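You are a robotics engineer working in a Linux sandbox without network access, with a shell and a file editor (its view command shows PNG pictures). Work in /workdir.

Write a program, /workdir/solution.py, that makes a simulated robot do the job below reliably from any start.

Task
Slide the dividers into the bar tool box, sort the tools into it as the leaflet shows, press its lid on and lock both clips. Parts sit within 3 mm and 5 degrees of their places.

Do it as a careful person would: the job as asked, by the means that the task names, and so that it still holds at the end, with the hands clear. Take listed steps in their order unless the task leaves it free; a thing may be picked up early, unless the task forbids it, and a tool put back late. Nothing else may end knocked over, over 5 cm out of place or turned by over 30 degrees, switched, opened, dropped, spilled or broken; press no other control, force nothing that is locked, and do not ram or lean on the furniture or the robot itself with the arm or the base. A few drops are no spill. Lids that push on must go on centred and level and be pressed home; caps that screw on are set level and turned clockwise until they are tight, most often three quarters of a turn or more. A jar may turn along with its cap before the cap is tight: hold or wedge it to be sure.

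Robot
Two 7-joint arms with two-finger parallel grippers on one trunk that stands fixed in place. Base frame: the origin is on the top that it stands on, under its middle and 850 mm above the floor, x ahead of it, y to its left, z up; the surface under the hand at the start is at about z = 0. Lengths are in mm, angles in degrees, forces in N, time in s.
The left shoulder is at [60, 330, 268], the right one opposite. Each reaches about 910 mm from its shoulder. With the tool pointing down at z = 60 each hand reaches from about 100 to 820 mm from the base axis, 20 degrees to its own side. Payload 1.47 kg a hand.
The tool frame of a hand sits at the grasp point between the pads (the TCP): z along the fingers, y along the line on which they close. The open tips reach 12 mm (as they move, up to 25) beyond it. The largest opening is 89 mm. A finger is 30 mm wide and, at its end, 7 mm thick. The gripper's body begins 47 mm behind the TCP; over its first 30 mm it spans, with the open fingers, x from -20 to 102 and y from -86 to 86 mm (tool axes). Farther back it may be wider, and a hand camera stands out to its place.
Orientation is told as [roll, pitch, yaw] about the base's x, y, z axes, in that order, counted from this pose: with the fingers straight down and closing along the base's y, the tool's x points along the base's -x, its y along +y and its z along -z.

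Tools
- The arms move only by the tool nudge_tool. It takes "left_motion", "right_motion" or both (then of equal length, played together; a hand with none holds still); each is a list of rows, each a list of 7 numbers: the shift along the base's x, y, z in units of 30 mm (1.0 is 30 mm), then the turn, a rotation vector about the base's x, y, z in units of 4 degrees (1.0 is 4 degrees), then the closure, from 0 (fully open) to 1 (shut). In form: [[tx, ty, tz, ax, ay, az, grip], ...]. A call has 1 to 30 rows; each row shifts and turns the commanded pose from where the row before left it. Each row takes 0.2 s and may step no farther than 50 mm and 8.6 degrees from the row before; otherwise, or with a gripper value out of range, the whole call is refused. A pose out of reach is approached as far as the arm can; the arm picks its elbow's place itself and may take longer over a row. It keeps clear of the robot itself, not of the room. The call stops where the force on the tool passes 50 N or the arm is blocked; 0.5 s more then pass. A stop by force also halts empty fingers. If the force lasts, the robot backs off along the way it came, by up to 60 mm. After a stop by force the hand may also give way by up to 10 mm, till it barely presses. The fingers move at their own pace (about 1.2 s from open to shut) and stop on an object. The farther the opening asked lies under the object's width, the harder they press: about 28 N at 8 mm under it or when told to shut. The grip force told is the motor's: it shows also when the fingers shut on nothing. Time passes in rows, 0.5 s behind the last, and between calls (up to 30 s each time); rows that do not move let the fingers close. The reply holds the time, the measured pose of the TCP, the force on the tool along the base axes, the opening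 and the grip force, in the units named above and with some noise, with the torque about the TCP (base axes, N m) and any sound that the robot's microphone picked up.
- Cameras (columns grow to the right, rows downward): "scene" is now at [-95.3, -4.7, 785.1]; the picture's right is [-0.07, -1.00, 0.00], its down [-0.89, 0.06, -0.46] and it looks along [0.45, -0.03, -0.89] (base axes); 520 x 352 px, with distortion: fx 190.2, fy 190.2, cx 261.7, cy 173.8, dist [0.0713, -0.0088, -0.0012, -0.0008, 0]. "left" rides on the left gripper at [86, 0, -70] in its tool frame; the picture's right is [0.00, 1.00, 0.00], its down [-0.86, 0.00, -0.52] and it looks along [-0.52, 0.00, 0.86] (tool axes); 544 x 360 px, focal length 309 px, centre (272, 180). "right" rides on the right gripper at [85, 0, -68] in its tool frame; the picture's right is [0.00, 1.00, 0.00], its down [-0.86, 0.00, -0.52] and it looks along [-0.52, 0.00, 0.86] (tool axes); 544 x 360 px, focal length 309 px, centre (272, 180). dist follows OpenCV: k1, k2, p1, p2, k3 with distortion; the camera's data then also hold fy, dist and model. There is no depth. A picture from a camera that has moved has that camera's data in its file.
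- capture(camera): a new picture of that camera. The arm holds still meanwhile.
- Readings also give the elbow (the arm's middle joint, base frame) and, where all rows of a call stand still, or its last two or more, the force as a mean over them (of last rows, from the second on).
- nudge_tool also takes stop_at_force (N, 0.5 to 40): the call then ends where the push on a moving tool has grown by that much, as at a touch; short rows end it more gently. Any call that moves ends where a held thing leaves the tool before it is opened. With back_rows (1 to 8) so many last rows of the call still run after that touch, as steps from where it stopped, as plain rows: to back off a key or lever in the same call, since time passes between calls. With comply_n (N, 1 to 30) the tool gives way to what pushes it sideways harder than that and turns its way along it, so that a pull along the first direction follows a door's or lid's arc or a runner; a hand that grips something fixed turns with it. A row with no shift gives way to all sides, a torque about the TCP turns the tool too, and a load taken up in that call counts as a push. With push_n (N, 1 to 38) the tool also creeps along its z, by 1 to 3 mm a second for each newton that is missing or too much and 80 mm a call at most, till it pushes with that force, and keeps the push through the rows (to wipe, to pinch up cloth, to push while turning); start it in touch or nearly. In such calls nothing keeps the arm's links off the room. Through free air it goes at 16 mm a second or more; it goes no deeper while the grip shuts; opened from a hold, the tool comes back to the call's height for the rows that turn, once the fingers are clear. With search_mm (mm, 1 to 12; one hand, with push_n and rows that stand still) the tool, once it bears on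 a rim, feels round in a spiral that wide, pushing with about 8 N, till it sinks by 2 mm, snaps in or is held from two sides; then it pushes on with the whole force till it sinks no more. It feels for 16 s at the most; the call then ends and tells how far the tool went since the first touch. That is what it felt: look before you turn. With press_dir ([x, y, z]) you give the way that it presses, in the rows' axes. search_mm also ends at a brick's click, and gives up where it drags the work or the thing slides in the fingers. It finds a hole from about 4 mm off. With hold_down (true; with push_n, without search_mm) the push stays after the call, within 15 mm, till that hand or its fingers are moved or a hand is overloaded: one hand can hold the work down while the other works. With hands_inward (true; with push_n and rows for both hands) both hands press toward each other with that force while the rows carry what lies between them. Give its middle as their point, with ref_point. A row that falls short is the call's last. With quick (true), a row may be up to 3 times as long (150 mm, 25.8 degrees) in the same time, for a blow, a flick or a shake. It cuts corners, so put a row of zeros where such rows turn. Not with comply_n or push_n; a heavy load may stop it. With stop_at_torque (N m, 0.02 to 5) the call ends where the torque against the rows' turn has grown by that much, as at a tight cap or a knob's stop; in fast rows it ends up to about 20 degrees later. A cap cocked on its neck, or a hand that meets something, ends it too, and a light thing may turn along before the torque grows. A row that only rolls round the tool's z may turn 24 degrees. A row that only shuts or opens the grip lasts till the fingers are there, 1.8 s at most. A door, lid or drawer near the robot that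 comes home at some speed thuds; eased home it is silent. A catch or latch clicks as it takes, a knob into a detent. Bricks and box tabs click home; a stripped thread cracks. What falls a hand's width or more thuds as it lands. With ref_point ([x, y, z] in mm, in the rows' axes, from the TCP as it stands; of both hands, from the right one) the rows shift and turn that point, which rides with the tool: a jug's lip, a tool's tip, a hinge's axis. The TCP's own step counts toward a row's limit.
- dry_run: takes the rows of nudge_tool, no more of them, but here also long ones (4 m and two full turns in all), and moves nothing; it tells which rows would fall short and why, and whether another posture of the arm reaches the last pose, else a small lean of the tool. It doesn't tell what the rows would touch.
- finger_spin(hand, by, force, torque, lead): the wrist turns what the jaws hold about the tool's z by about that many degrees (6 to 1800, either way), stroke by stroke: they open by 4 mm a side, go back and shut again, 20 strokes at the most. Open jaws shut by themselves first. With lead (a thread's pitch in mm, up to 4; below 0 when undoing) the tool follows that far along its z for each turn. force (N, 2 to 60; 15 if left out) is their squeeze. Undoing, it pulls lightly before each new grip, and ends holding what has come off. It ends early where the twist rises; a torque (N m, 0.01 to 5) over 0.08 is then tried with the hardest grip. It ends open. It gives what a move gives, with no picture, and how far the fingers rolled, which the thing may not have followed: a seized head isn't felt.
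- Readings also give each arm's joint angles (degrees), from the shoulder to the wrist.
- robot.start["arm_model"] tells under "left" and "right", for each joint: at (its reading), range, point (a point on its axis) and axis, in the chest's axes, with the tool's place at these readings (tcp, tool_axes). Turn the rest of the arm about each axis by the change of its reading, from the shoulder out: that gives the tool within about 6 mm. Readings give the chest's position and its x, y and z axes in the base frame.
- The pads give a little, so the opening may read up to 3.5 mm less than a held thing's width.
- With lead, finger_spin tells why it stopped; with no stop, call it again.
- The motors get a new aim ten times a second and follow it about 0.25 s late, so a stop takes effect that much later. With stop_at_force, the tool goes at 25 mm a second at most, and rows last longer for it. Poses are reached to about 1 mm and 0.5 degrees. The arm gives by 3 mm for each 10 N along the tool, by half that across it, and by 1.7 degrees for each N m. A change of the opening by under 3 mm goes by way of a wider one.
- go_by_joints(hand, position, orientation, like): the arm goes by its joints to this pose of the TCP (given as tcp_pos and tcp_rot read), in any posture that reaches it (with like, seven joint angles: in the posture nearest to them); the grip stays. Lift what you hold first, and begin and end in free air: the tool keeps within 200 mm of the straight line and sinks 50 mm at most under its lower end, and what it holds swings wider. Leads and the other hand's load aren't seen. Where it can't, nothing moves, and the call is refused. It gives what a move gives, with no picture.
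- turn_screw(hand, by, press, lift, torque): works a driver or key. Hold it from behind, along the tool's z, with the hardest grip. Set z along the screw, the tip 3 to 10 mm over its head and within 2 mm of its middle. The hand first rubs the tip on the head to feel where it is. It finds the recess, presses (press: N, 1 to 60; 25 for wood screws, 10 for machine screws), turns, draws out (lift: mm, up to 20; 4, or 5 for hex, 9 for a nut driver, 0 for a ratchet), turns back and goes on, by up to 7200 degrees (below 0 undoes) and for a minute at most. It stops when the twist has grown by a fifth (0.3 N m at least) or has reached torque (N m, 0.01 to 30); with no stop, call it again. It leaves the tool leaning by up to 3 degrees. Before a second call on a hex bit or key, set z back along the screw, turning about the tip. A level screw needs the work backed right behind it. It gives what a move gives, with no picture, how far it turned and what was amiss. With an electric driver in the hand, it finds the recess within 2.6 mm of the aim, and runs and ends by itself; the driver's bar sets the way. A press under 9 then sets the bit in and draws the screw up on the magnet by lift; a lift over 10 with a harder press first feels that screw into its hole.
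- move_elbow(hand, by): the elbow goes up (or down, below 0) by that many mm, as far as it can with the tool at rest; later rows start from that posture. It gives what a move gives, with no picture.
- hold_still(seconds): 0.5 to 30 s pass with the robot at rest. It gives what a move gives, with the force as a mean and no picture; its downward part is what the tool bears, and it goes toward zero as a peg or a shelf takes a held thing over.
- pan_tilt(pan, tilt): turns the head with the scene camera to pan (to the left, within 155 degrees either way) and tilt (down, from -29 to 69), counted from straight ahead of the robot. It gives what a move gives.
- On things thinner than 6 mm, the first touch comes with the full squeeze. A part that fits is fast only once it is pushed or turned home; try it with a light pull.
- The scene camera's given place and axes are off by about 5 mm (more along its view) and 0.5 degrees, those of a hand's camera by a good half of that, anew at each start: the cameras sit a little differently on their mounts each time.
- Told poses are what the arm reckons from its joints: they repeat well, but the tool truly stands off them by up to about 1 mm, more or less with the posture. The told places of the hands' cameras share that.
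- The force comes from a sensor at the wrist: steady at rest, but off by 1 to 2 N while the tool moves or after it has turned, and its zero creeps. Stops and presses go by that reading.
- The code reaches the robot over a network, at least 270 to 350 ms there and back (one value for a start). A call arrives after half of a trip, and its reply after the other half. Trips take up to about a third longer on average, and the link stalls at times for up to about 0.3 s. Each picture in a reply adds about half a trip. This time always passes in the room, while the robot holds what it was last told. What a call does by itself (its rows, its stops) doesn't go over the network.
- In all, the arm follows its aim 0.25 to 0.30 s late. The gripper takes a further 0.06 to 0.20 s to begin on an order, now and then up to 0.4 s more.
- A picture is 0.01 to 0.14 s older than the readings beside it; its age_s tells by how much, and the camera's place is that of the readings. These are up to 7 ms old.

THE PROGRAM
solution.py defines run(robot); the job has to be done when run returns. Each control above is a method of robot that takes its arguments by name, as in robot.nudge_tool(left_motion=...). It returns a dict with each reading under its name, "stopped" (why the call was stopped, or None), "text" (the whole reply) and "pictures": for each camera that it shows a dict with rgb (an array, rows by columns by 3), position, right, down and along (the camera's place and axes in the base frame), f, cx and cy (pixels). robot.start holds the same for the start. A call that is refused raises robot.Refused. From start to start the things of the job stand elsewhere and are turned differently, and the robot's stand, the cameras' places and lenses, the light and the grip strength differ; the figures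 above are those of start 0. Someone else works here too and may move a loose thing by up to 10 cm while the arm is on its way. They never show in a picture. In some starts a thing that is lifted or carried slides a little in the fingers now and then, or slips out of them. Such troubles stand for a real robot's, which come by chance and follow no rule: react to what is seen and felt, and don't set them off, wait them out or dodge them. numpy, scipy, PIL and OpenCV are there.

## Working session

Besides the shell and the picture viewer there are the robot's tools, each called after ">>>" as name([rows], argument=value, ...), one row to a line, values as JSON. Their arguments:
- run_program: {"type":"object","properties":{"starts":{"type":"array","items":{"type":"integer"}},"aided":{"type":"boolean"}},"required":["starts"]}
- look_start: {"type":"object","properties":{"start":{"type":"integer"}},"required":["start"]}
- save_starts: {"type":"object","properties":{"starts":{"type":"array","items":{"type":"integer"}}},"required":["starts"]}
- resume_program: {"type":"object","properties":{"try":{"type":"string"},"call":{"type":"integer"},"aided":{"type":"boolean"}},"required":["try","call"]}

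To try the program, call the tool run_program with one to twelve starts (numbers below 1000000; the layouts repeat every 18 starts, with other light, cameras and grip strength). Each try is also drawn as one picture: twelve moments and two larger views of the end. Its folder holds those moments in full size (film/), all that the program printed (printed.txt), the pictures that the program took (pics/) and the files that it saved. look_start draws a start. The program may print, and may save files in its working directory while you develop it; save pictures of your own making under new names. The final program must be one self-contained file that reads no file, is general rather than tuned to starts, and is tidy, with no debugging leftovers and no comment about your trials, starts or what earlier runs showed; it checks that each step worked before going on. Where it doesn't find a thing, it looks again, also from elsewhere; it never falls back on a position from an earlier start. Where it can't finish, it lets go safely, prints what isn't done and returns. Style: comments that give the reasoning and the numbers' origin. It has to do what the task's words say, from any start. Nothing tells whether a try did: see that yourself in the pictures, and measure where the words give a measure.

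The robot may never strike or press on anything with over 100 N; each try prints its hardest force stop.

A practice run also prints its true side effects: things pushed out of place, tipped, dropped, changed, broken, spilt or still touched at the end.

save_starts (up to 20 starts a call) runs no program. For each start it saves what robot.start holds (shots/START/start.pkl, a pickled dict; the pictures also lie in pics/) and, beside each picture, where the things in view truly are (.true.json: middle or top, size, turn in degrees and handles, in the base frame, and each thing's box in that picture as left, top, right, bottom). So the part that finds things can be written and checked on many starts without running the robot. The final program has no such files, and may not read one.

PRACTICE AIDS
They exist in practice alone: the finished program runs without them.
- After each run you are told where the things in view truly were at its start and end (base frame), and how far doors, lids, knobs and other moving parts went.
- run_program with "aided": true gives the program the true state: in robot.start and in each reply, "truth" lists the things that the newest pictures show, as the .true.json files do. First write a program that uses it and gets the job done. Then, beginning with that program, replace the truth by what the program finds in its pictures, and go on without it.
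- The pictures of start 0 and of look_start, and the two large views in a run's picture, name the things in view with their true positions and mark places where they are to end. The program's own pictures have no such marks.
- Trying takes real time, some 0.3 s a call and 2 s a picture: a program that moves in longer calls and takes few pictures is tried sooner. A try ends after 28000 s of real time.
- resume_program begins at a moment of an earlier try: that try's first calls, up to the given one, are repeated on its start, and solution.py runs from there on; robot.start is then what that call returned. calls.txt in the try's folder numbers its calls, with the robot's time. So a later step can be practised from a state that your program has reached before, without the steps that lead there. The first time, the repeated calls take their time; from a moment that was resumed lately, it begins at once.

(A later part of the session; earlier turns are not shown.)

>>> run_program(starts=[100,101,102,103,104,105,106,107,108,109])

```text
start 100: the program ran to its end; ended at 1168 s after 517 calls; force stops 0; side effects: none; picture: runs/043_start100/film.png
truly, at the start (base frame, mm): bar tool box middle [289.0, -200.0, 43.0], turned 170.0 degrees; long divider middle [295.0, 271.0, 34.0], turned 0.0 degrees; cross divider middle [370.0, 231.0, 34.0], turned 0.0 degrees; cross divider middle [220.0, 231.0, 34.0], turned 0.0 degrees; short divider middle [200.0, 191.0, 34.0], turned 0.0 degrees; sticker roll middle [497.0, 170.0, 20.0], turned -169.0 degrees; spare charger middle [274.0, -26.0, 29.0], turned 142.0 degrees; cased whisk middle [400.0, 145.0, 59.0], turned -90.0 degrees; straw bundle middle [296.0, -356.0, 15.0], turned 0.0 degrees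; straw bundle middle [283.0, -394.0, 15.0], turned 0.0 degrees; small measuring cup middle [191.0, 90.0, 30.0], turned -159.0 degrees; small measuring cup middle [6.0, 149.0, 24.0], turned 7.0 degrees; small measuring cup middle [324.0, 353.0, 24.0], turned -84.0 degrees; tool box lid middle [289.0, -514.0, 24.0], turned 0.0 degrees; left lid clip middle [425.0, -225.0, 58.0], turned to 149.6 degrees (shut 0.0, open 150.0); tool box leaflet middle [593.0, -134.0, 133.0], turned -89.0 degrees
truly, at the end (base frame, mm): bar tool box middle [291.0, -193.0, 43.0], turned 169.0 degrees; long divider middle [284.0, -234.0, 32.0], turned -11.0 degrees; cross divider middle [336.0, -175.0, 32.0], turned -101.0 degrees; cross divider middle [256.0, -160.0, 32.0], turned 79.0 degrees; short divider middle [376.0, -183.0, 32.0], turned -12.0 degrees; sticker roll middle [383.0, -151.0, 24.0], turned 109.0 degrees; spare charger middle [370.0, -216.0, 33.0], turned 169.0 degrees; cased whisk middle [217.0, -152.0, 31.0], turned 168.0 degrees; straw bundle middle [278.0, -252.0, 13.0], turned 169.0 degrees; straw bundle middle [274.0, -271.0, 13.0], turned 169.0 degrees; small measuring cup middle [296.0, -166.0, 28.0], turned -114.0 degrees; small measuring cup middle [297.0, -167.0, 56.0], turned 143.0 degrees; small measuring cup middle [296.0, -167.0, 42.0], turned -7.0 degrees; tool box lid middle [291.0, -193.0, 97.0], turned -11.0 degrees; water pitcher lid middle [566.0, 388.0, 288.0], turned -111.0 degrees; right tool tray middle [289.0, -478.0, 5.0], turned -90.0 degrees
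truly, parts that move: left lid clip turns from 0 (shut) to 150 (open) degrees: 149.6 at the start, -0 to 150 on the way, -0 at the end; right lid clip turns from 0 (shut) to 150 (open) degrees: 149.6 at the start, -0 to 150 on the way, -0 at the end
white straws: seen 0.9 mm off, and left so
black straws: the right arm fell short
black straws: seen 3.6 mm off, and left so
The box is packed, shut and locked.

start 101: the program ran to its end; ended at 1175 s after 548 calls; force stops 0; side effects: none; picture: runs/043_start101/film.png
truly, at the start (base frame, mm): bar tool box middle [217.0, -91.0, 43.0], turned -96.0 degrees; long divider middle [307.0, 336.0, 34.0], turned 1.0 degrees; cross divider middle [383.0, 298.0, 34.0], turned 1.0 degrees; cross divider middle [233.0, 294.0, 34.0], turned 1.0 degrees; short divider middle [214.0, 254.0, 34.0], turned 1.0 degrees; sticker roll middle [110.0, 206.0, 20.0], turned 0.0 degrees; spare charger middle [388.0, 136.0, 35.0], turned 149.0 degrees; cased whisk middle [400.0, -48.0, 53.0], turned -71.0 degrees; straw bundle middle [285.0, -302.0, 15.0], turned 2.0 degrees; straw bundle middle [272.0, -340.0, 15.0], turned 2.0 degrees; small measuring cup middle [228.0, 114.0, 30.0], turned 14.0 degrees; small measuring cup middle [434.0, 245.0, 30.0], turned 74.0 degrees; small measuring cup middle [313.0, 124.0, 30.0], turned -128.0 degrees; tool box lid middle [282.0, -460.0, 24.0], turned 2.0 degrees; water pitcher lid middle [566.0, 438.0, 288.0], turned -111.0 degrees; sachet pitcher lid middle [710.0, 308.0, 258.0], turned -81.0 degrees
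truly, at the end (base frame, mm): bar tool box middle [215.0, -91.0, 43.0], turned -96.0 degrees; long divider middle [256.0, -95.0, 32.0], turned -96.0 degrees; cross divider middle [194.0, -48.0, 32.0], turned -6.0 degrees; cross divider middle [186.0, -129.0, 32.0], turned -6.0 degrees; short divider middle [199.0, -9.0, 32.0], turned -96.0 degrees; sticker roll middle [166.0, -5.0, 24.0], turned 170.0 degrees; spare charger middle [231.0, -10.0, 33.0], turned 84.0 degrees; cased whisk middle [181.0, -167.0, 31.0], turned -96.0 degrees; straw bundle middle [275.0, -98.0, 13.0], turned 85.0 degrees; straw bundle middle [294.0, -98.0, 13.0], turned 85.0 degrees; small measuring cup middle [191.0, -89.0, 28.0], turned 44.0 degrees; small measuring cup middle [190.0, -88.0, 56.0], turned 85.0 degrees; small measuring cup middle [191.0, -89.0, 42.0], turned 83.0 degrees; tool box lid middle [215.0, -91.0, 97.0], turned 84.0 degrees; water pitcher lid middle [566.0, 438.0, 288.0], turned -111.0 degrees; right tool tray middle [280.0, -424.0, 5.0], turned -88.0 degrees
truly, parts that move: right lid clip turns from 0 (shut) to 150 (open) degrees: 149.6 at the start, -0 to 150 on the way, -0 at the end; left lid clip turns from 0 (shut) to 150 (open) degrees: 149.6 at the start, -0 to 150 on the way, -0 at the end
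sticker roll: it was not where it had been seen
sticker roll: the left arm finds no clear way to [ 32. 174. 159.]
white straws: seen 1.2 mm off, and left so
black straws: seen 1.7 mm off, and left so
The box is packed, shut and locked.

start 102: the program ran to its end; ended at 1220 s after 546 calls; force stops 0; side effects: none; picture: runs/043_start102/film.png
truly, at the start (base frame, mm): bar tool box middle [394.0, -154.0, 43.0], turned -80.0 degrees; long divider middle [345.0, 271.0, 34.0], turned 0.0 degrees; cross divider middle [420.0, 231.0, 34.0], turned 0.0 degrees; cross divider middle [270.0, 231.0, 34.0], turned 0.0 degrees; short divider middle [250.0, 191.0, 34.0], turned 0.0 degrees; sticker roll middle [317.0, 65.0, 26.0], turned -56.0 degrees; spare charger middle [40.0, 131.0, 29.0], turned 57.0 degrees; cased whisk middle [425.0, 169.0, 59.0], turned -155.0 degrees; straw bundle middle [338.0, -352.0, 15.0], turned -3.0 degrees; straw bundle middle [322.0, -389.0, 15.0], turned -3.0 degrees; small measuring cup middle [153.0, -69.0, 24.0], turned 131.0 degrees; small measuring cup middle [224.0, 64.0, 30.0], turned 79.0 degrees; small measuring cup middle [574.0, 205.0, 24.0], turned 114.0 degrees; tool box lid middle [323.0, -509.0, 24.0], turned -3.0 degrees; right lid clip middle [418.0, -291.0, 58.0], turned to 149.6 degrees (shut 0.0, open 150.0); left lid clip middle [370.0, -18.0, 58.0], turned to 149.6 degrees (shut 0.0, open 150.0)
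truly, at the end (base frame, mm): bar tool box middle [386.0, -151.0, 43.0], turned -80.0 degrees; long divider middle [427.0, -143.0, 32.0], turned 100.0 degrees; cross divider middle [355.0, -115.0, 32.0], turned 10.0 degrees; cross divider middle [368.0, -195.0, 32.0], turned 10.0 degrees; short divider middle [348.0, -76.0, 32.0], turned 100.0 degrees; sticker roll middle [314.0, -81.0, 24.0], turned -154.0 degrees; spare charger middle [382.0, -70.0, 33.0], turned -81.0 degrees; cased whisk middle [376.0, -235.0, 31.0], turned 102.0 degrees; straw bundle middle [445.0, -141.0, 13.0], turned 99.0 degrees; straw bundle middle [464.0, -138.0, 13.0], turned 99.0 degrees; small measuring cup middle [362.0, -156.0, 56.0], turned 125.0 degrees; small measuring cup middle [362.0, -156.0, 42.0], turned 106.0 degrees; small measuring cup middle [361.0, -156.0, 28.0], turned -4.0 degrees; tool box lid middle [386.0, -151.0, 97.0], turned 100.0 degrees; right tool tray middle [325.0, -473.0, 5.0], turned -93.0 degrees; water pitcher lid middle [616.0, 388.0, 288.0], turned -111.0 degrees
truly, parts that move: right lid clip turns from 0 (shut) to 150 (open) degrees: 149.6 at the start, -0 to 150 on the way, -0 at the end; left lid clip turns from 0 (shut) to 150 (open) degrees: 149.6 at the start, -0 to 150 on the way, -0 at the end
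black straws: the fingers did not get down to it
The box is packed, shut and locked.

start 103: the program ran to its end; ended at 1069 s after 496 calls; force stops 0; side effects: none; picture: runs/043_start103/film.png
truly, at the start (base frame, mm): bar tool box middle [318.0, -60.0, 43.0], turned -89.0 degrees; long divider middle [295.0, 371.0, 34.0], turned 0.0 degrees; cross divider middle [370.0, 331.0, 34.0], turned 0.0 degrees; cross divider middle [220.0, 331.0, 34.0], turned 0.0 degrees; short divider middle [200.0, 291.0, 34.0], turned 0.0 degrees; sticker roll middle [192.0, 170.0, 26.0], turned -158.0 degrees; spare charger middle [422.0, 141.0, 35.0], turned -36.0 degrees; cased whisk middle [233.0, 453.0, 53.0], turned -135.0 degrees; straw bundle middle [288.0, -239.0, 15.0], turned 2.0 degrees; straw bundle middle [275.0, -277.0, 15.0], turned 2.0 degrees; small measuring cup middle [36.0, 140.0, 24.0], turned -154.0 degrees; small measuring cup middle [285.0, 157.0, 30.0], turned -85.0 degrees; small measuring cup middle [116.0, 32.0, 24.0], turned 13.0 degrees; tool box lid middle [284.0, -397.0, 24.0], turned 2.0 degrees; right lid clip middle [320.0, -199.0, 58.0], turned to 149.5 degrees (shut 0.0, open 150.0); tool box leaflet middle [584.0, -75.0, 133.0], turned -86.0 degrees
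truly, at the end (base frame, mm): bar tool box middle [314.0, -61.0, 43.0], turned -89.0 degrees; long divider middle [356.0, -59.0, 32.0], turned -89.0 degrees; cross divider middle [287.0, -21.0, 32.0], turned 2.0 degrees; cross divider middle [290.0, -102.0, 32.0], turned 2.0 degrees; short divider middle [287.0, 20.0, 32.0], turned -89.0 degrees; sticker roll middle [255.0, 18.0, 24.0], turned -143.0 degrees; spare charger middle [320.0, 20.0, 33.0], turned -88.0 degrees; cased whisk middle [292.0, -142.0, 31.0], turned 92.0 degrees; straw bundle middle [373.0, -60.0, 13.0], turned 91.0 degrees; straw bundle middle [393.0, -59.0, 13.0], turned 91.0 degrees; small measuring cup middle [289.0, -61.0, 56.0], turned 170.0 degrees; small measuring cup middle [288.0, -60.0, 42.0], turned -83.0 degrees; small measuring cup middle [288.0, -61.0, 28.0], turned -76.0 degrees; tool box lid middle [314.0, -61.0, 97.0], turned 91.0 degrees; water pitcher lid middle [566.0, 488.0, 288.0], turned -111.0 degrees; water pitcher middle [549.0, 494.0, 150.0], turned -111.0 degrees
truly, parts that move: right lid clip turns from 0 (shut) to 150 (open) degrees: 149.5 at the start, -0 to 150 on the way, -0 at the end; left lid clip turns from 0 (shut) to 150 (open) degrees: 149.5 at the start, -0 to 150 on the way, -0 at the end
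The box is packed, shut and locked.

start 104: the program ran to its end; ended at 1217 s after 587 calls; force stops 0; side effects: none; picture: runs/043_start104/film.png
truly, at the start (base frame, mm): bar tool box middle [203.0, -126.0, 43.0], turned -177.0 degrees; long divider middle [295.0, 321.0, 34.0], turned 0.0 degrees; cross divider middle [370.0, 281.0, 34.0], turned 0.0 degrees; cross divider middle [220.0, 281.0, 34.0], turned 0.0 degrees; short divider middle [200.0, 241.0, 34.0], turned 0.0 degrees; sticker roll middle [193.0, 158.0, 26.0], turned 34.0 degrees; spare charger middle [392.0, -69.0, 29.0], turned -75.0 degrees; cased whisk middle [28.0, 203.0, 53.0], turned 99.0 degrees; straw bundle middle [293.0, -274.0, 15.0], turned -2.0 degrees; straw bundle middle [278.0, -311.0, 15.0], turned -2.0 degrees; small measuring cup middle [235.0, 390.0, 24.0], turned -37.0 degrees; small measuring cup middle [182.0, 25.0, 24.0], turned -92.0 degrees; small measuring cup middle [427.0, 215.0, 30.0], turned 139.0 degrees; tool box lid middle [279.0, -431.0, 24.0], turned -2.0 degrees; left lid clip middle [341.0, -118.0, 58.0], turned to 149.6 degrees (shut 0.0, open 150.0); tool box leaflet middle [596.0, -122.0, 133.0], turned -90.0 degrees
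truly, at the end (base frame, mm): bar tool box middle [225.0, -102.0, 43.0], turned -158.0 degrees; long divider middle [242.0, -140.0, 32.0], turned 22.0 degrees; cross divider middle [254.0, -64.0, 32.0], turned -68.0 degrees; cross divider middle [179.0, -95.0, 32.0], turned 112.0 degrees; short divider middle [292.0, -48.0, 32.0], turned -158.0 degrees; sticker roll middle [279.0, -17.0, 24.0], turned -38.0 degrees; spare charger middle [304.0, -79.0, 33.0], turned 22.0 degrees; cased whisk middle [141.0, -109.0, 31.0], turned -158.0 degrees; straw bundle middle [247.0, -156.0, 13.0], turned 21.0 degrees; straw bundle middle [254.0, -175.0, 13.0], turned 22.0 degrees; small measuring cup middle [217.0, -79.0, 56.0], turned -15.0 degrees; small measuring cup middle [217.0, -78.0, 42.0], turned 19.0 degrees; small measuring cup middle [217.0, -79.0, 28.0], turned 177.0 degrees; tool box lid middle [225.0, -102.0, 97.0], turned 22.0 degrees; water pitcher lid middle [566.0, 438.0, 288.0], turned -111.0 degrees; right tool tray middle [280.0, -395.0, 5.0], turned -92.0 degrees
truly, parts that move: left lid clip turns from 0 (shut) to 150 (open) degrees: 149.6 at the start, -0 to 150 on the way, -0 at the end; right lid clip turns from 0 (shut) to 150 (open) degrees: 149.6 at the start, 149.6 to 150 on the way, 150 at the end; middle bench drawer slides from 0 (shut) to 340 (open) mm: 0 at the start, 0 to 0 on the way, 0 at the end; left bench drawer slides from 0 (shut) to 340 (open) mm: 0 at the start, 0 to 0 on the way, 0 at the end
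long divider: it was not where it had been seen
right cross divider: the left arm finds no clear way to [230. 281. 169.]
short divider: the left arm finds no clear way to [209. 240. 178.]
right clip: the right arm finds no clear way to [  57. -103.  153.]
right clip: the right arm finds no clear way to [  55. -104.  153.]
right clip: the right arm finds no clear way to [  55. -104.  154.]
right clip: the right arm finds no clear way to [  55. -103.  154.]
right clip: the right arm finds no clear way to [  55. -104.  153.]
right clip: the right arm finds no clear way to [  56. -104.  154.]
Not done: right clip.

start 105: the program ran to its end; ended at 1010 s after 484 calls; force stops 0; side effects: none; picture: runs/043_start105/film.png
truly, at the start (base frame, mm): bar tool box middle [333.0, -34.0, 43.0], turned -86.0 degrees; long divider middle [332.0, 407.0, 34.0], turned 0.0 degrees; cross divider middle [407.0, 367.0, 34.0], turned 0.0 degrees; cross divider middle [257.0, 368.0, 34.0], turned 0.0 degrees; short divider middle [237.0, 328.0, 34.0], turned 0.0 degrees; sticker roll middle [240.0, 280.0, 26.0], turned 100.0 degrees; spare charger middle [171.0, -142.0, 29.0], turned 122.0 degrees; cased whisk middle [415.0, 277.0, 59.0], turned -97.0 degrees; straw bundle middle [344.0, -256.0, 15.0], turned -3.0 degrees; straw bundle middle [329.0, -293.0, 15.0], turned -3.0 degrees; small measuring cup middle [127.0, 46.0, 24.0], turned -94.0 degrees; small measuring cup middle [266.0, 184.0, 30.0], turned -37.0 degrees; small measuring cup middle [450.0, 198.0, 30.0], turned -170.0 degrees; tool box lid middle [329.0, -413.0, 24.0], turned -3.0 degrees; left lid clip middle [325.0, 105.0, 58.0], turned to 149.5 degrees (shut 0.0, open 150.0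); right lid clip middle [342.0, -172.0, 58.0], turned to 149.5 degrees (shut 0.0, open 150.0)
truly, at the end (base frame, mm): bar tool box middle [333.0, -27.0, 43.0], turned -88.0 degrees; long divider middle [374.0, -25.0, 32.0], turned -88.0 degrees; cross divider middle [307.0, 12.0, 32.0], turned 3.0 degrees; cross divider middle [310.0, -69.0, 32.0], turned 3.0 degrees; short divider middle [305.0, 53.0, 32.0], turned -87.0 degrees; sticker roll middle [271.0, 53.0, 24.0], turned -27.0 degrees; spare charger middle [339.0, 53.0, 33.0], turned -87.0 degrees; cased whisk middle [311.0, -110.0, 31.0], turned 92.0 degrees; straw bundle middle [393.0, -24.0, 13.0], turned 92.0 degrees; straw bundle middle [413.0, -24.0, 13.0], turned 92.0 degrees; small measuring cup middle [308.0, -28.0, 42.0], turned -57.0 degrees; small measuring cup middle [308.0, -29.0, 56.0], turned -53.0 degrees; small measuring cup middle [308.0, -27.0, 28.0], turned 139.0 degrees; tool box lid middle [333.0, -27.0, 97.0], turned 92.0 degrees; water pitcher lid middle [616.0, 488.0, 288.0], turned -111.0 degrees; right tool tray middle [331.0, -377.0, 5.0], turned -93.0 degrees
truly, parts that move: left lid clip turns from 0 (shut) to 150 (open) degrees: 149.5 at the start, -0 to 150 on the way, -0 at the end; right lid clip turns from 0 (shut) to 150 (open) degrees: 149.5 at the start, -0 to 150 on the way, -0 at the end; middle bench drawer slides from 0 (shut) to 340 (open) mm: 0 at the start, 0 to 0 on the way, 0 at the end
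black straws: seen 2.1 mm off, and left so
The box is packed, shut and locked.

start 106: the program ran to its end; ended at 1179 s after 541 calls; force stops 0; side effects: none; picture: runs/043_start106/film.png
truly, at the start (base frame, mm): bar tool box middle [232.0, -72.0, 43.0], turned 6.0 degrees; long divider middle [345.0, 371.0, 34.0], turned 0.0 degrees; cross divider middle [420.0, 331.0, 34.0], turned 0.0 degrees; cross divider middle [270.0, 331.0, 34.0], turned 0.0 degrees; short divider middle [250.0, 291.0, 34.0], turned 0.0 degrees; sticker roll middle [290.0, 246.0, 26.0], turned -91.0 degrees; spare charger middle [376.0, 201.0, 35.0], turned 84.0 degrees; cased whisk middle [424.0, 267.0, 59.0], turned 2.0 degrees; straw bundle middle [353.0, -253.0, 15.0], turned 0.0 degrees; straw bundle middle [339.0, -291.0, 15.0], turned 0.0 degrees; small measuring cup middle [326.0, 485.0, 24.0], turned 142.0 degrees; small measuring cup middle [460.0, 166.0, 30.0], turned 140.0 degrees; small measuring cup middle [58.0, 88.0, 24.0], turned -112.0 degrees; tool box lid middle [345.0, -411.0, 24.0], turned 0.0 degrees; right lid clip middle [370.0, -59.0, 58.0], turned to 149.6 degrees (shut 0.0, open 150.0); left tool tray middle [345.0, 255.0, 10.0], turned -90.0 degrees
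truly, at the end (base frame, mm): bar tool box middle [267.0, -79.0, 43.0], turned -13.0 degrees; long divider middle [275.0, -38.0, 32.0], turned -13.0 degrees; cross divider middle [221.0, -95.0, 32.0], turned -102.0 degrees; cross divider middle [300.0, -113.0, 32.0], turned -102.0 degrees; short divider middle [182.0, -86.0, 32.0], turned -13.0 degrees; sticker roll middle [175.0, -119.0, 24.0], turned -83.0 degrees; spare charger middle [191.0, -54.0, 33.0], turned 167.0 degrees; cased whisk middle [339.0, -122.0, 31.0], turned -13.0 degrees; straw bundle middle [280.0, -22.0, 13.0], turned -13.0 degrees; straw bundle middle [284.0, -1.0, 13.0], turned -12.0 degrees; small measuring cup middle [262.0, -105.0, 28.0], turned 76.0 degrees; small measuring cup middle [263.0, -104.0, 42.0], turned 164.0 degrees; small measuring cup middle [263.0, -103.0, 56.0], turned -163.0 degrees; tool box lid middle [267.0, -79.0, 97.0], turned -13.0 degrees; water pitcher lid middle [616.0, 488.0, 288.0], turned -111.0 degrees; right tool tray middle [345.0, -375.0, 5.0], turned -90.0 degrees
truly, parts that move: right lid clip turns from 0 (shut) to 150 (open) degrees: 149.6 at the start, -0 to 150 on the way, -0 at the end; left lid clip turns from 0 (shut) to 150 (open) degrees: 149.6 at the start, -0 to 150 on the way, -0 at the end; middle bench drawer slides from 0 (shut) to 340 (open) mm: 0 at the start, 0 to 0 on the way, 0 at the end
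white straws: seen 1.9 mm off, and left so
The box is packed, shut and locked.

start 107: the program ran to its end; ended at 994 s after 462 calls; force stops 0; side effects: none; picture: runs/043_start107/film.png
truly, at the start (base frame, mm): bar tool box middle [346.0, -156.0, 43.0], turned -93.0 degrees; long divider middle [345.0, 271.0, 34.0], turned 0.0 degrees; cross divider middle [420.0, 231.0, 34.0], turned 0.0 degrees; cross divider middle [270.0, 231.0, 34.0], turned 0.0 degrees; short divider middle [250.0, 191.0, 34.0], turned 0.0 degrees; sticker roll middle [104.0, -8.0, 20.0], turned 156.0 degrees; spare charger middle [69.0, 135.0, 29.0], turned 76.0 degrees; cased whisk middle [398.0, 52.0, 59.0], turned 96.0 degrees; straw bundle middle [363.0, -350.0, 15.0], turned -1.0 degrees; straw bundle middle [491.0, -163.0, 9.0], turned -95.0 degrees; small measuring cup middle [188.0, -232.0, 24.0], turned -21.0 degrees; small measuring cup middle [334.0, 353.0, 24.0], turned 159.0 degrees; small measuring cup middle [295.0, 71.0, 30.0], turned 176.0 degrees; tool box lid middle [352.0, -508.0, 24.0], turned -1.0 degrees; left lid clip middle [353.0, -17.0, 58.0], turned to 149.5 degrees (shut 0.0, open 150.0); left tool tray middle [345.0, 155.0, 10.0], turned -90.0 degrees
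truly, at the end (base frame, mm): bar tool box middle [343.0, -156.0, 43.0], turned -93.0 degrees; long divider middle [384.0, -159.0, 32.0], turned 87.0 degrees; cross divider middle [320.0, -115.0, 32.0], turned -3.0 degrees; cross divider middle [315.0, -196.0, 32.0], turned -3.0 degrees; short divider middle [322.0, -74.0, 32.0], turned -93.0 degrees; sticker roll middle [289.0, -74.0, 24.0], turned 140.0 degrees; spare charger middle [356.0, -75.0, 33.0], turned 87.0 degrees; cased whisk middle [312.0, -236.0, 31.0], turned 86.0 degrees; straw bundle middle [400.0, -160.0, 13.0], turned 87.0 degrees; straw bundle middle [421.0, -160.0, 13.0], turned -94.0 degrees; small measuring cup middle [318.0, -155.0, 56.0], turned 65.0 degrees; small measuring cup middle [317.0, -156.0, 42.0], turned 83.0 degrees; small measuring cup middle [318.0, -156.0, 28.0], turned 137.0 degrees; tool box lid middle [343.0, -156.0, 97.0], turned 87.0 degrees; right lid clip middle [336.0, -285.0, 85.0], turned to -0.0 degrees (shut 0.0, open 150.0); water pitcher lid middle [616.0, 388.0, 288.0], turned -111.0 degrees
truly, parts that move: left lid clip turns from 0 (shut) to 150 (open) degrees: 149.5 at the start, -0 to 150 on the way, -0 at the end; right lid clip turns from 0 (shut) to 150 (open) degrees: 149.5 at the start, -0 to 150 on the way, -0 at the end; middle bench drawer slides from 0 (shut) to 340 (open) mm: 0 at the start, 0 to 0 on the way, 0 at the end
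black straws: seen 2.5 mm off, and left so
white straws: seen 2.1 mm off, and left so
The box is packed, shut and locked.

start 108: the program ran to its end; ended at 1018 s after 479 calls; force stops 0; side effects: none; picture: runs/043_start108/film.png
truly, at the start (base frame, mm): bar tool box middle [333.0, -66.0, 43.0], turned -90.0 degrees; long divider middle [345.0, 371.0, 34.0], turned 0.0 degrees; cross divider middle [420.0, 331.0, 34.0], turned 0.0 degrees; cross divider middle [270.0, 331.0, 34.0], turned 0.0 degrees; short divider middle [250.0, 291.0, 34.0], turned 0.0 degrees; sticker roll middle [270.0, 237.0, 26.0], turned -90.0 degrees; spare charger middle [511.0, 55.0, 29.0], turned 47.0 degrees; cased whisk middle [564.0, 282.0, 53.0], turned -8.0 degrees; straw bundle middle [336.0, -253.0, 15.0], turned -5.0 degrees; straw bundle middle [319.0, -290.0, 15.0], turned -5.0 degrees; small measuring cup middle [87.0, 31.0, 24.0], turned -180.0 degrees; small measuring cup middle [301.0, 447.0, 24.0], turned 71.0 degrees; small measuring cup middle [461.0, 136.0, 30.0], turned -79.0 degrees; tool box lid middle [314.0, -410.0, 24.0], turned -5.0 degrees; right lid clip middle [333.0, -204.0, 58.0], turned to 149.5 degrees (shut 0.0, open 150.0); left lid clip middle [333.0, 73.0, 58.0], turned to 149.5 degrees (shut 0.0, open 150.0)
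truly, at the end (base frame, mm): bar tool box middle [331.0, -62.0, 43.0], turned -90.0 degrees; long divider middle [373.0, -61.0, 32.0], turned -90.0 degrees; cross divider middle [306.0, -21.0, 32.0], turned 0.0 degrees; cross divider middle [306.0, -102.0, 32.0], turned 0.0 degrees; short divider middle [307.0, 20.0, 32.0], turned 89.0 degrees; sticker roll middle [273.0, 19.0, 24.0], turned -162.0 degrees; spare charger middle [340.0, 20.0, 33.0], turned 89.0 degrees; cased whisk middle [306.0, -143.0, 31.0], turned -90.0 degrees; straw bundle middle [390.0, -61.0, 13.0], turned 90.0 degrees; straw bundle middle [410.0, -63.0, 13.0], turned 89.0 degrees; small measuring cup middle [305.0, -62.0, 56.0], turned -126.0 degrees; small measuring cup middle [305.0, -61.0, 42.0], turned -55.0 degrees; small measuring cup middle [305.0, -60.0, 28.0], turned -41.0 degrees; tool box lid middle [331.0, -62.0, 97.0], turned 90.0 degrees; water pitcher lid middle [616.0, 488.0, 288.0], turned -111.0 degrees; right tool tray middle [317.0, -374.0, 5.0], turned -95.0 degrees
truly, parts that move: right lid clip turns from 0 (shut) to 150 (open) degrees: 149.5 at the start, -0 to 150 on the way, -0 at the end; left lid clip turns from 0 (shut) to 150 (open) degrees: 149.5 at the start, -0 to 150 on the way, -0 at the end; middle bench drawer slides from 0 (shut) to 340 (open) mm: 0 at the start, 0 to 0 on the way, 0 at the end
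white straws: seen 2.1 mm off, and left so
The box is packed, shut and locked.

start 109: the program ran to its end; ended at 1064 s after 497 calls; force stops 0; side effects: none; picture: runs/043_start109/film.png
truly, at the start (base frame, mm): bar tool box middle [243.0, -99.0, 43.0], turned -4.0 degrees; long divider middle [345.0, 371.0, 34.0], turned 0.0 degrees; cross divider middle [420.0, 331.0, 34.0], turned 0.0 degrees; cross divider middle [270.0, 331.0, 34.0], turned 0.0 degrees; short divider middle [250.0, 291.0, 34.0], turned 0.0 degrees; sticker roll middle [116.0, 70.0, 20.0], turned 76.0 degrees; spare charger middle [267.0, 152.0, 35.0], turned -72.0 degrees; cased whisk middle [279.0, 489.0, 53.0], turned 59.0 degrees; straw bundle middle [433.0, -101.0, 9.0], turned -93.0 degrees; straw bundle middle [368.0, -292.0, 15.0], turned -4.0 degrees; small measuring cup middle [99.0, 206.0, 24.0], turned -113.0 degrees; small measuring cup middle [386.0, 55.0, 24.0], turned -8.0 degrees; small measuring cup middle [424.0, 237.0, 30.0], turned -102.0 degrees; tool box lid middle [365.0, -412.0, 24.0], turned -4.0 degrees; right lid clip middle [381.0, -109.0, 58.0], turned to 149.6 degrees (shut 0.0, open 150.0); tool box leaflet middle [624.0, 7.0, 133.0], turned -93.0 degrees
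truly, at the end (base frame, mm): bar tool box middle [245.0, -97.0, 43.0], turned -4.0 degrees; long divider middle [247.0, -55.0, 32.0], turned -4.0 degrees; cross divider middle [202.0, -120.0, 32.0], turned -93.0 degrees; cross divider middle [283.0, -125.0, 32.0], turned -94.0 degrees; short divider middle [162.0, -116.0, 32.0], turned -4.0 degrees; sticker roll middle [161.0, -151.0, 24.0], turned 93.0 degrees; spare charger middle [166.0, -83.0, 33.0], turned 176.0 degrees; cased whisk middle [324.0, -128.0, 31.0], turned -4.0 degrees; straw bundle middle [249.0, -37.0, 13.0], turned 176.0 degrees; straw bundle middle [249.0, -17.0, 13.0], turned -4.0 degrees; small measuring cup middle [243.0, -123.0, 56.0], turned -46.0 degrees; small measuring cup middle [242.0, -124.0, 42.0], turned -101.0 degrees; small measuring cup middle [243.0, -124.0, 28.0], turned -88.0 degrees; tool box lid middle [245.0, -97.0, 97.0], turned -4.0 degrees; water pitcher lid middle [616.0, 488.0, 288.0], turned -111.0 degrees
truly, parts that move: right lid clip turns from 0 (shut) to 150 (open) degrees: 149.6 at the start, -0 to 150 on the way, -0 at the end; left lid clip turns from 0 (shut) to 150 (open) degrees: 149.6 at the start, -0 to 150 on the way, -0 at the end; middle bench drawer slides from 0 (shut) to 340 (open) mm: 0 at the start, 0 to 0 on the way, 0 at the end
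sticker roll: the left arm fell short
black straws: seen 1.9 mm off, and left so
The box is packed, shut and locked.
```

```bash
cd /workdir; ls runs/043_start104 runs/043_start104/film | head -40; cat runs/043_start104/printed.txt | cut -c1-200| tail -5; grep -l "truly" -r runs/043_start104 | head
```

```text
runs/043_start104:
calls.txt
film
film.png
pics
printed.txt
solution.py

runs/043_start104/film:
00_0s.png
01_29s.png
02_79s.png
03_131s.png
04_196s.png
05_277s.png
06_432s.png
07_594s.png
08_736s.png
09_861s.png
10_1066s.png
11_1217s.png
right clip: the right arm finds no clear way to [  55. -104.  154.]
right clip: the right arm finds no clear way to [  55. -103.  154.]
right clip: the right arm finds no clear way to [  55. -104.  153.]
right clip: the right arm finds no clear way to [  56. -104.  154.]
Not done: right clip.
```

```bash
cd /workdir/dev; cat p1_arm.py
```

```text
# ---------------------------------------------------------------------------------------------
# The room, as far as the arms have to keep clear of it
# ---------------------------------------------------------------------------------------------

def block(x, y, top, half_x=0.0, half_y=0.0, radius=0.0, yaw=0.0, foot=-100.0):
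    """An upright block with rounded corners; with a radius alone it is a cylinder."""
    return [x, y, np.cos(np.radians(yaw)), np.sin(np.radians(yaw)), half_x, half_y, radius,
            foot, top]


def blocks_in(frame, parts):
    """Blocks (x, y, top, half_x, half_y) that are given in the frame of an upright thing."""
    return [block(*apply(frame, part[:3]), *part[3:], yaw=heading(frame[:, 0])) for part in parts]


class Room:
    """Named groups of blocks above the table."""

    def __init__(self):
        # The robot's own camera mast: a round foot, a plate and a pole that leans backward.
        pole = [block(-0.13 * (z - 100), 0, z + 45, radius=26, foot=z - 45)
                for z in range(140, 800, 90)]
        self.groups = {'mast': [block(0, 0, 90, radius=48), block(-19, 0, 108, 91, 25, foot=85),
                                block(-95, 0, 860, radius=70, foot=720)] + pole}
        self.ground = [block(0, 0, 0, radius=3000)]     # the table and what is nearly as low

    def gaps(self, balls, ignore=(), extra=()):
        """Distance from each ball (x, y, z, radius) to the nearest block."""
        rows = [b for name, group in self.groups.items() if name not in ignore for b in group]
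        return self.gaps_to(balls, rows + list(extra))

    @staticmethod
    def gaps_to(balls, blocks):
        x, y, cos, sin, half_x, half_y, radius, foot, top = np.array(blocks).T
        dx, dy, z = balls[..., :1] - x, balls[..., 1:2] - y, balls[..., 2:3]
        along, across = abs(dx * cos + dy * sin) - half_x, abs(dy * cos - dx * sin) - half_y
        side = (np.hypot(np.maximum(along, 0), np.maximum(across, 0))
                + np.minimum(np.maximum(along, across), 0) - radius)
        over = np.maximum(z - top, foot - z)
        gap = (np.hypot(np.maximum(side, 0), np.maximum(over, 0))
               + np.minimum(np.maximum(side, over), 0))
        return gap.min(-1) - balls[..., 3]


# ---------------------------------------------------------------------------------------------
# The arms
# ---------------------------------------------------------------------------------------------

WIDEST = 89.0
# The links with all joints at zero, worked out from robot.start["arm_model"].
UPPER_ARM = np.array([52.5, 0.0, 293.05])
FOREARM = np.array([-77.5, 0.0, 342.55])
WRIST_TO_TCP = np.array([-76.0, 0.0, 246.9])
TOOL_ON_FLANGE = np.diag([-1.0, -1.0, 1.0])
ELBOW = 2                                       # its row in Arm.links()
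TALLEST_LOOSE_THING = 115.0                     # the standing whisk, wherever it may be moved
PARKED = np.array([-50.0, -38, 0, 120, 0, 98, 0])       # folded to its own side, hand 410 high


def tip_reach(width):
    """How far the tips stand beyond the TCP: the fingers swing on links 54.7 long."""
    return np.sqrt(54.7 ** 2 - (width / 2 - 9) ** 2) - 29.3


def hand_balls(width):
    """The hand as balls in the tool's frame, measured in pictures from the other hand."""
    tip, half = tip_reach(width), width / 2
    side = [(x, half + 3.5, tip - up, 3.5) for x in (-12, 0, 12) for up in (3.5, 14, 25, 36)]
    side += [(x, half + 8, tip - up, 5.5) for x in (-4, 4) for up in (15, 24, 33)]
    side += [(x, half + out, tip - up, 7) for x in (-8, 8)
             for out, up in ((10, 45), (18, 54), (27, 62))]
    side += [(0, 46 + 0.72 * half, -43 - 0.45 * half, 9), (0, 38 + 0.86 * half, tip - 66, 8)]
    side += [(0, y, z, r) for z, r in ((-67, 21), (-90, 27), (-118, 34)) for y in (10, 53 - r)]
    middle = [(-39, 0, -88, 19), (-39, 0, -108, 19),            # the box on the hand's back
              (88, 0, -72, 21), (62, 0, -92, 10),               # the camera and its stalk
              (0, 0, -160, 42), (0, 0, -200, 44)]
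    return np.array(side + [(x, -y, z, r) for x, y, z, r in side] + middle, float)


def place_balls(frames, balls):
    """Balls given in a frame, in base axes; frames may be an array of poses."""
    middle = balls[:, :3] @ np.swapaxes(frames[..., :3, :3], -1, -2) + frames[..., None, :3, 3]
    return np.concatenate([middle, np.broadcast_to(balls[:, 3:], middle.shape[:-1] + (1,))], -1)


def ball_gap(some, others):
    apart = length(some[..., :, None, :3] - others[..., None, :, :3])
    return (apart - some[..., :, None, 3] - others[..., None, :, 3]).min((-1, -2))


class Arm:
    """One arm: its readings, its postures and its moves."""

    def __init__(self, robot, name, room):
        self.robot, self.name, self.room = robot, name, room
        model = robot.start['arm_model'][name]
        self.side = 1 if name == 'left' else -1
        self.shoulder = np.add(model['point'][0], robot.start['chest position'])
        self.limits = np.array(model['range']).T
        # The left arm counts its four rolling joints the other way round.
        self.signs = np.array([-self.side, 1] * 3 + [-self.side])
        self.other = None
        self.closure = 0.0
        self.heard = ''             # sounds since this was last cleared
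        self.load = None            # what the hand carries, as balls in the tool's frame
        self.read(robot.start)
        self.aim = self.pose        # the commanded pose, from which the next rows count
        self.idle = self.force      # the force sensor's zero, which creeps by up to 12 N
        self.camera = inverse(self.pose) @ View(robot.start['pictures'][name]).told
        self.trail = []             # the last postures: they lead back out of a tight spot
        self.mount = np.eye(4)      # from the camera's told pose to its true one

    def read(self, reply):
        roll, pitch, yaw = reply[self.name + '_tcp_rot']
        self.pose = tool_pose(reply[self.name + '_tcp_pos'], yaw, pitch, roll)
        self.joints = np.array(reply[self.name + '_joint angles'], float)
        self.width = reply[self.name + '_width']
        self.squeeze = reply[self.name + '_finger_force']
        self.force = np.array(reply[self.name + '_ft_force'])

    def take(self, reply):
        width = self.width
        self.read(reply)
        self.other.read(reply)
        self.heard += ' '.join(line for line in reply['text'].split('\n') if 'heard' in line)
        fell_short = 'out of reach' in reply['text']
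        if reply['stopped'] or fell_short:
            self.aim = self.pose
        # Fingers that have lost their thing run on freely to the opening that was asked for.
        empty = self.squeeze < 2 or self.width < (1 - self.closure) * WIDEST + 1.2
        if self.load is not None and (empty or 'left the tool' in reply['text']):
            self.let_go(width + 6)
            raise Lost(f'it slipped out of the {self.name} hand')
        if fell_short:
            raise NoWay(f'the {self.name} arm fell short')
        return reply

    # Kinematics

    def links(self, joints):
        """The arm as balls from the upper arm to the wrist, and the tool's pose."""
        q = np.asarray(joints) * self.signs
        upper = rot(2, q[..., 0]) @ rot(1, q[..., 1]) @ rot(2, q[..., 2])
        fore = upper @ rot(1, q[..., 3])
        last = fore @ rot(2, q[..., 4]) @ rot(1, q[..., 5])
        elbow = self.shoulder + upper @ UPPER_ARM
        wrist = elbow + fore @ FOREARM
        middles = [self.shoulder + upper @ (UP * z) for z in (100, 200)] + [elbow]
        middles += [elbow + fore @ np.array([-77.5, 0, z]) for z in (60, 130, 200, 270)]
        middles += [wrist, wrist + last @ np.array([-70.0, 0, 10])]
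        radii = np.array([70, 65, 85, 65, 55, 55, 60, 65, 52.0])[:, None]
        middles = np.stack(middles, -2)
        balls = np.concatenate([middles, np.broadcast_to(radii, middles.shape[:-1] + (1,))], -1)
        tool = np.tile(np.eye(4), q.shape[:-1] + (1, 1))
        tool[..., :3, :3] = last @ rot(2, q[..., 6]) @ TOOL_ON_FLANGE
        tool[..., :3, 3] = wrist + last @ WRIST_TO_TCP
        return balls, tool

    def postures(self, goal):
        """All postures that reach a pose, solved in closed form for each angle of joint 7."""
        q7 = np.arange(-172.0, 173, 2)
        last = goal[:3, :3] @ TOOL_ON_FLANGE @ rot(2, -q7)
        span = goal[:3, 3] - last @ WRIST_TO_TCP - self.shoulder
        a, b = length(UPPER_ARM), length(FOREARM)
        found = []
        with np.errstate(invalid='ignore', divide='ignore'):
            q4 = np.degrees(np.arccos(((span ** 2).sum(1) - a * a - b * b) / (2 * a * b))
                            + np.arctan2(*UPPER_ARM[::2]) - np.arctan2(*FOREARM[::2]))
            in_fore = rot(1, -q4) @ UPPER_ARM + FOREARM
            in_last = np.einsum('nji,nj->ni', last, span)
            first = np.degrees(np.arcsin(-in_last[:, 1] / in_fore[:, 0]))
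            for q5, sign in itertools.product((first, wrap(180 - first)), (1, -1)):
                q6 = np.degrees(np.arctan2(in_fore[:, 0] * np.cos(np.radians(q5)), in_fore[:, 2])
                                - np.arctan2(in_last[:, 0], in_last[:, 2]))
                upper = last @ rot(1, -q6) @ rot(2, -q5) @ rot(1, -q4)
                q1 = np.degrees(np.arctan2(sign * upper[:, 1, 2], sign * upper[:, 0, 2]))
                q2 = sign * np.degrees(np.arccos(np.clip(upper[:, 2, 2], -1, 1)))
                q3 = np.degrees(np.arctan2(sign * upper[:, 2, 1], -sign * upper[:, 2, 0]))
                # With the upper arm upright, joints 1 and 3 do the same: then joint 1 does it all.
                both = np.degrees(np.arctan2(upper[:, 1, 0], upper[:, 0, 0]))
                q1, q2, q3 = np.where(abs(q2) < 2.2, np.outer((1, 0, 0), both), (q1, q2, q3))
                found.append(np.stack([q1, q2, q3, q4, q5, wrap(q6), q7], 1))
        found = np.vstack(found) * self.signs
        # Upper arm and forearm are never rolled over: getting there would swing the hand widely.
        plain = (abs(found[:, [0, 2, 4]]) < (125, 100, 125)).all(1)
        return found[plain & (self.margin(found) > 2)]

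    def margin(self, joints):
        return np.minimum(joints - self.limits[0], self.limits[1] - joints).min(-1)

    def body(self, joints=None):
        balls, tool = self.links(self.joints if joints is None else joints)
        return np.vstack([balls, place_balls(tool, hand_balls(self.width))])

    def column(self):
        return [block(*self.shoulder[:2], top, radius=radius, foot=foot)
                for foot, top, radius in ((0, 12, 64), (0, 170, 50), (170, 330, 75))]

    def columns(self):
        return self.column() + self.other.column()

    def cramped(self):
        """Within 190 of its column a hand gets down only if it leans."""
        return [block(*arm.shoulder[:2], 200, radius=190) for arm in (self, self.other)]

    def link_gap(self, balls):
        """Least distance of the links to the room, the table and the two arms' columns."""
        outer = balls[..., ELBOW + 3:, :]
        return np.minimum.reduce([self.room.gaps(balls[..., :ELBOW + 3, :]).min(-1),
                                  self.room.gaps(outer, extra=self.columns()).min(-1),
                                  (balls[..., 2] - balls[..., 3]).min(-1)])

    def hand_gap(self, frames, width, ignore=(), load=None):
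        """Least distance of the hand, and of its load, to the room."""
        balls = hand_balls(width) if load is None else np.vstack([hand_balls(width), load])
        balls = place_balls(frames, balls)
        # Heights are known much better than places, so a little room above the ground will do.
        return np.minimum(self.room.gaps(balls, ignore, self.columns()),
                          12 * Room.gaps_to(balls, self.room.ground)).min(-1)

    def plan(self, path, other_joints=PARKED):
        """(cost, posture at path[0]) from which the arm best follows a path of nearby poses."""
        other = self.other.body(other_joints)
        first = self.postures(path[0])
        hands = place_balls(np.array(path), hand_balls(WIDEST))
        # The robot lets a hand come no nearer than about 60 to the other arm's column.
        to_column = Room.gaps_to(hands, self.other.column()).min()
        if not len(first) or to_column < 58:
            return np.inf, None
        first = joints = first[np.argsort(self.strain(first))[:90:3]]
        worst = np.zeros(len(first))
        for index, goal in enumerate(path):
            if index:
                options = self.postures(goal)
                if not len(options):
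                    return np.inf, None
                steps = length(joints[:, None] - options)
                joints = options[steps.argmin(1)]
                worst = np.where(steps.min(1) > 90, np.inf, worst)
            balls = self.links(joints)[0]
            apart = np.minimum(ball_gap(balls, other), ball_gap(hands[index], other))
            gap = np.minimum(self.link_gap(balls), apart - 10)
            # Nor does it let the wrist come nearer than about 45 to its own.
            folded = Room.gaps_to(balls[:, -2:], self.column()).min(-1)
            cost = self.strain(joints) + (50 - gap).clip(0) / 12 + (60 - folded).clip(0) / 2
            worst = np.maximum(worst, np.where(gap < 8, np.inf, cost))
        return worst.min() + max(85 - to_column, 0) / 5, first[worst.argmin()]

    def strain(self, joints):
        """Small with the elbow on top, the joints far from their stops and the arm bent."""
        return ((joints[..., 2] / 60) ** 2 + (joints[..., 4] / 80) ** 2
                + (joints[..., 6] / 250) ** 2 + (np.maximum(25 - self.margin(joints), 0) / 10) ** 2
                + (np.maximum(60 - joints[..., 3], 0) / 15) ** 2
                + (np.maximum(joints[..., 0] - 55, 0) / 25) ** 2
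                + (np.minimum(joints[..., 5] - 15, 0) / 40) ** 2)

    def spare(self, joints, ease):
        """The room that postures have beyond what is wanted, a column for each kind of obstacle.

        The robot itself refuses moves that come too near its own parts, so these margins may
        be eased without danger.
        """
        balls, tools = self.links(joints)
        hand = place_balls(tools, hand_balls(self.width)[::3])
        lowest = hand if self.load is None else place_balls(tools, self.load)
        return np.stack([
            self.link_gap(balls) - 25,
            self.hand_gap(tools, self.width, load=self.load) - 25,
            (lowest[..., 2] - lowest[..., 3]).min(-1) - TALLEST_LOOSE_THING,
            Room.gaps_to(hand, self.room.groups['mast']).min(-1) - 45 + ease,
            Room.gaps_to(hand, self.other.column()).min(-1) - 70 + ease,
            ball_gap(np.concatenate([balls, hand], -2), self.other.body()) - 60 + ease,
            ball_gap(hand, balls[..., :ELBOW + 1, :]) - 65 + ease], -1)

    def outward(self, point):
        """The yaw that puts the camera on the side away from the shoulder: joint 7 is then 0."""
        return heading(np.asarray(point)[:2] - self.shoulder[:2]) + 180

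    def downward(self):
        """The way to press so as to bear straight down.  A loaded arm also yields away from its
        shoulder, by 4 mm at 16 N, and would drag the box along."""
        return unit(-UP - 0.38 * unit((self.pose[:3, 3] - self.shoulder) * (1, 1, 0)))

    def stops(self, joints, ease):
        """Postures by way of which the arm might get to this one; more of them in a tight spot."""
        stops = []
        shifts = [(0, 0, 80), (0, 0, 160), (0, 0, 250), (110, 0, 30), (220, 0, 80),
                  (60, 110, 30), (60, -110, 30)]
        if ease:
            shifts += itertools.product((-30, 20), (-140, -60, 60, 140), (20, 90))
        for shift, share in itertools.product(shifts, (0.5, 0.0, 1.0)):
            like = self.joints + share * (joints - self.joints)
            options = self.postures(shifted(self.links(like)[1], shift))
            if len(options):
                stops.append(options[length(options - like).argmin()])
        for swing, q7 in itertools.product((35, 0, 60, -40), (self.joints[6], joints[6])):
            stops.append(np.array([swing, -35, 0, 122, 0, 93, q7]))     # folded, hand 360 high
        return np.array(stops + self.trail)

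    def way(self, joints, refused, ease):
        """The shortest chain of clear, even runs of the joints that ends in this posture."""
        def clear(start, end):
            share = np.linspace(0, 1, int(abs(end - start).max() / 4) + 3)[:, None]
            spare = self.spare(start + share * (end - start), ease)
            # Ends that are themselves near something must not rule the run out.
            wanted = np.minimum(spare[0] + 40 * share, spare[-1] + 40 * share[::-1]) - 4
            return ((spare >= np.minimum(wanted, 0)).all()
                    and all(abs(leg - [start, end]).max() > 5 for leg in refused))

        if clear(self.joints, joints):
            return [joints]
        stops, chains = self.stops(joints, ease), [[self.joints]]
        least = self.spare(np.array([self.joints, joints]), ease).min(0, initial=0)
        stops = stops[(self.spare(stops, ease) >= least).all(1)]
        for chain in chains:        # breadth first: the list grows while it is read
            reached = np.array([clear(chain[-1], stop) for stop in stops], bool)
            for stop in stops[reached]:
                if clear(stop, joints):
                    return chain[1:] + [stop, joints]
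                chains.append(chain + [stop])
            stops = stops[~reached]
        return None

    # Moves

    def travel(self, goal, joints=None):
        """Go through free air by the joints."""
        if joints is None:
            cost, joints = self.plan([goal])
            if not np.isfinite(cost):
                raise NoWay(f'the {self.name} arm does not reach {goal[:3, 3].round()}')
        refused = []
        for _ in range(12):
            chain = self.way(joints, refused, 0) or self.way(joints, refused, 30)
            if chain is None:
                break
            try:
                for stop in chain:
                    began = self.joints
                    self.swing(stop, goal if stop is joints else self.links(stop)[1])
                return
            except self.robot.Refused:
                refused += [np.array([start, stop]) for start in (began, self.joints)]
        raise NoWay(f'the {self.name} arm finds no clear way to {goal[:3, 3].round()}')

    def swing(self, joints, goal):
        """One even run of the joints, halved while it bulges more than go_by_joints allows."""
        track = self.links(np.linspace(self.joints, joints, 11))[1]
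        points = track[:, :3, 3]
        bulge = length(points - np.linspace(points[0], points[-1], 11)).max()
        if bulge > 150 or points[:, 2].min() < min(points[0, 2], points[-1, 2]) - 35:
            self.swing((self.joints + joints) / 2, track[5])
        angles = Rotation.from_matrix(goal[:3, :3] @ FINGERS_DOWN).as_euler('xyz', degrees=True)
        reply = self.robot.go_by_joints(hand=self.name, position=goal[:3, 3].tolist(),
                                        orientation=angles.tolist(), like=joints.tolist())
        self.aim, self.trail = goal, [self.joints] + self.trail[:4]
        if self.take(reply)['stopped']:
            raise Trouble(reply['stopped'])
        self.idle = self.force

    def rows(self, path, step):
        """Rows along a path of poses, each at most `step` mm and 8 degrees long."""
        rows = []
        for start, end in zip(path, path[1:]):
            shift, turn = difference(start, end)
            count = int(max(length(shift) / step, length(turn) / min(8, step))) + 1
            rows += [(shift / count / 30).tolist() + (turn / count / 4).tolist()
                     + [self.closure]] * count
        return rows

    def send(self, rows, **options):
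        return self.take(self.robot.nudge_tool(**{self.name + '_motion': rows}, **options))

    def move(self, *path, step=30.0, **options):
        """Go along straight lines.  Returns False if a stop ended the move."""
        rows = self.rows((self.aim,) + path, step)
        self.aim = path[-1]
        for first in range(0, len(rows), 30):
            if self.send(rows[first:first + 30], **options)['stopped']:
                return False
        return True

    def steer(self, goal, step=30.0, **options):
        """Like move, but makes up for the present offset between the aim and the true pose."""
        shift, turn = difference(self.pose, goal)
        aim = pose(self.aim[:3, 3] + shift, turn_of(turn) @ self.aim[:3, :3])
        return self.move(aim, step=step, **options)

    def feel(self, goal, force, step=5.0):
        """Go toward a pose until something resists; returns the distance that is left."""
        left = np.inf
        for _ in range(4):
            if self.steer(goal, step, stop_at_force=force):
                return 0.0
            # A thing that slides in the fingers jolts the wrist too, but not twice at one spot.
            before, left = left, length(difference(self.pose, goal)[0])
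            if left < 5 or before - left < 1.5:
                break
        return left

    def press(self, force, direction, *path, wait=2.0, **options):
        """Bear on something with a force along a path or, with none, for some seconds."""
        rows = self.rows(path, 2.8) or [[0.0] * 6 + [self.closure]] * round(5 * wait)
        force = float(np.clip(force - self.idle @ direction, 1, 38))
        self.send(rows, push_n=force, press_dir=direction.tolist(), **options)
        self.aim = self.pose

    def grip(self, width, yielding=False):
        self.closure = float(np.clip(1 - width / WIDEST, 0, 1))
        if yielding:
            self.send([[0.0] * 6 + [self.closure]] * 12, comply_n=3)
            self.aim = self.pose
        else:
            self.send([[0.0] * 6 + [self.closure]])

    def let_go(self, width):
        self.load = None
        self.grip(width)

    def park(self):
        if abs(self.joints - PARKED).max() > 10:
            self.travel(self.links(PARKED)[1], PARKED)

    # Looking

    def view(self):
        picture = self.robot.capture(camera=self.name)['pictures'][self.name]
        hidden = hand_balls(self.width)[:-6]
        if self.load is not None:
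            hidden = np.vstack([hidden, self.load])
        return View(picture, self.mount, place_balls(self.pose, hidden))

    def look(self, target, distance, spins=range(0, 360, 30), tilts=(0, 15, 30, 45, 60)):
        """A picture of a point, from as straight above it as the room allows."""
        if self.load is None and self.width < WIDEST - 4:
            self.grip(WIDEST)
        self.other.park()
        for tilt in tilts:
            sides = range(0, 360, 60) if tilt else [0]
            goals = np.array([pose(target, rot(2, side) @ rot(1, tilt) @ rot(2, spin - side))
                              @ pose(UP * distance, roll=180) @ inverse(self.camera)
                              for side in sides for spin in spins])
            options = []
            for goal in goals[self.hand_gap(goals, self.width, load=self.load) > 25]:
                cost, joints = self.plan([goal])
                if cost < 9:
                    options.append((cost + abs(joints - self.joints).max() / 100, goal, joints))
            for _, goal, joints in sorted(options, key=by_first)[:3]:
                try:
                    self.travel(goal, joints)
                    return self.view()
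                except NoWay:
                    continue
        raise NoWay(f'the {self.name} camera cannot be brought over {np.round(target)}')
```

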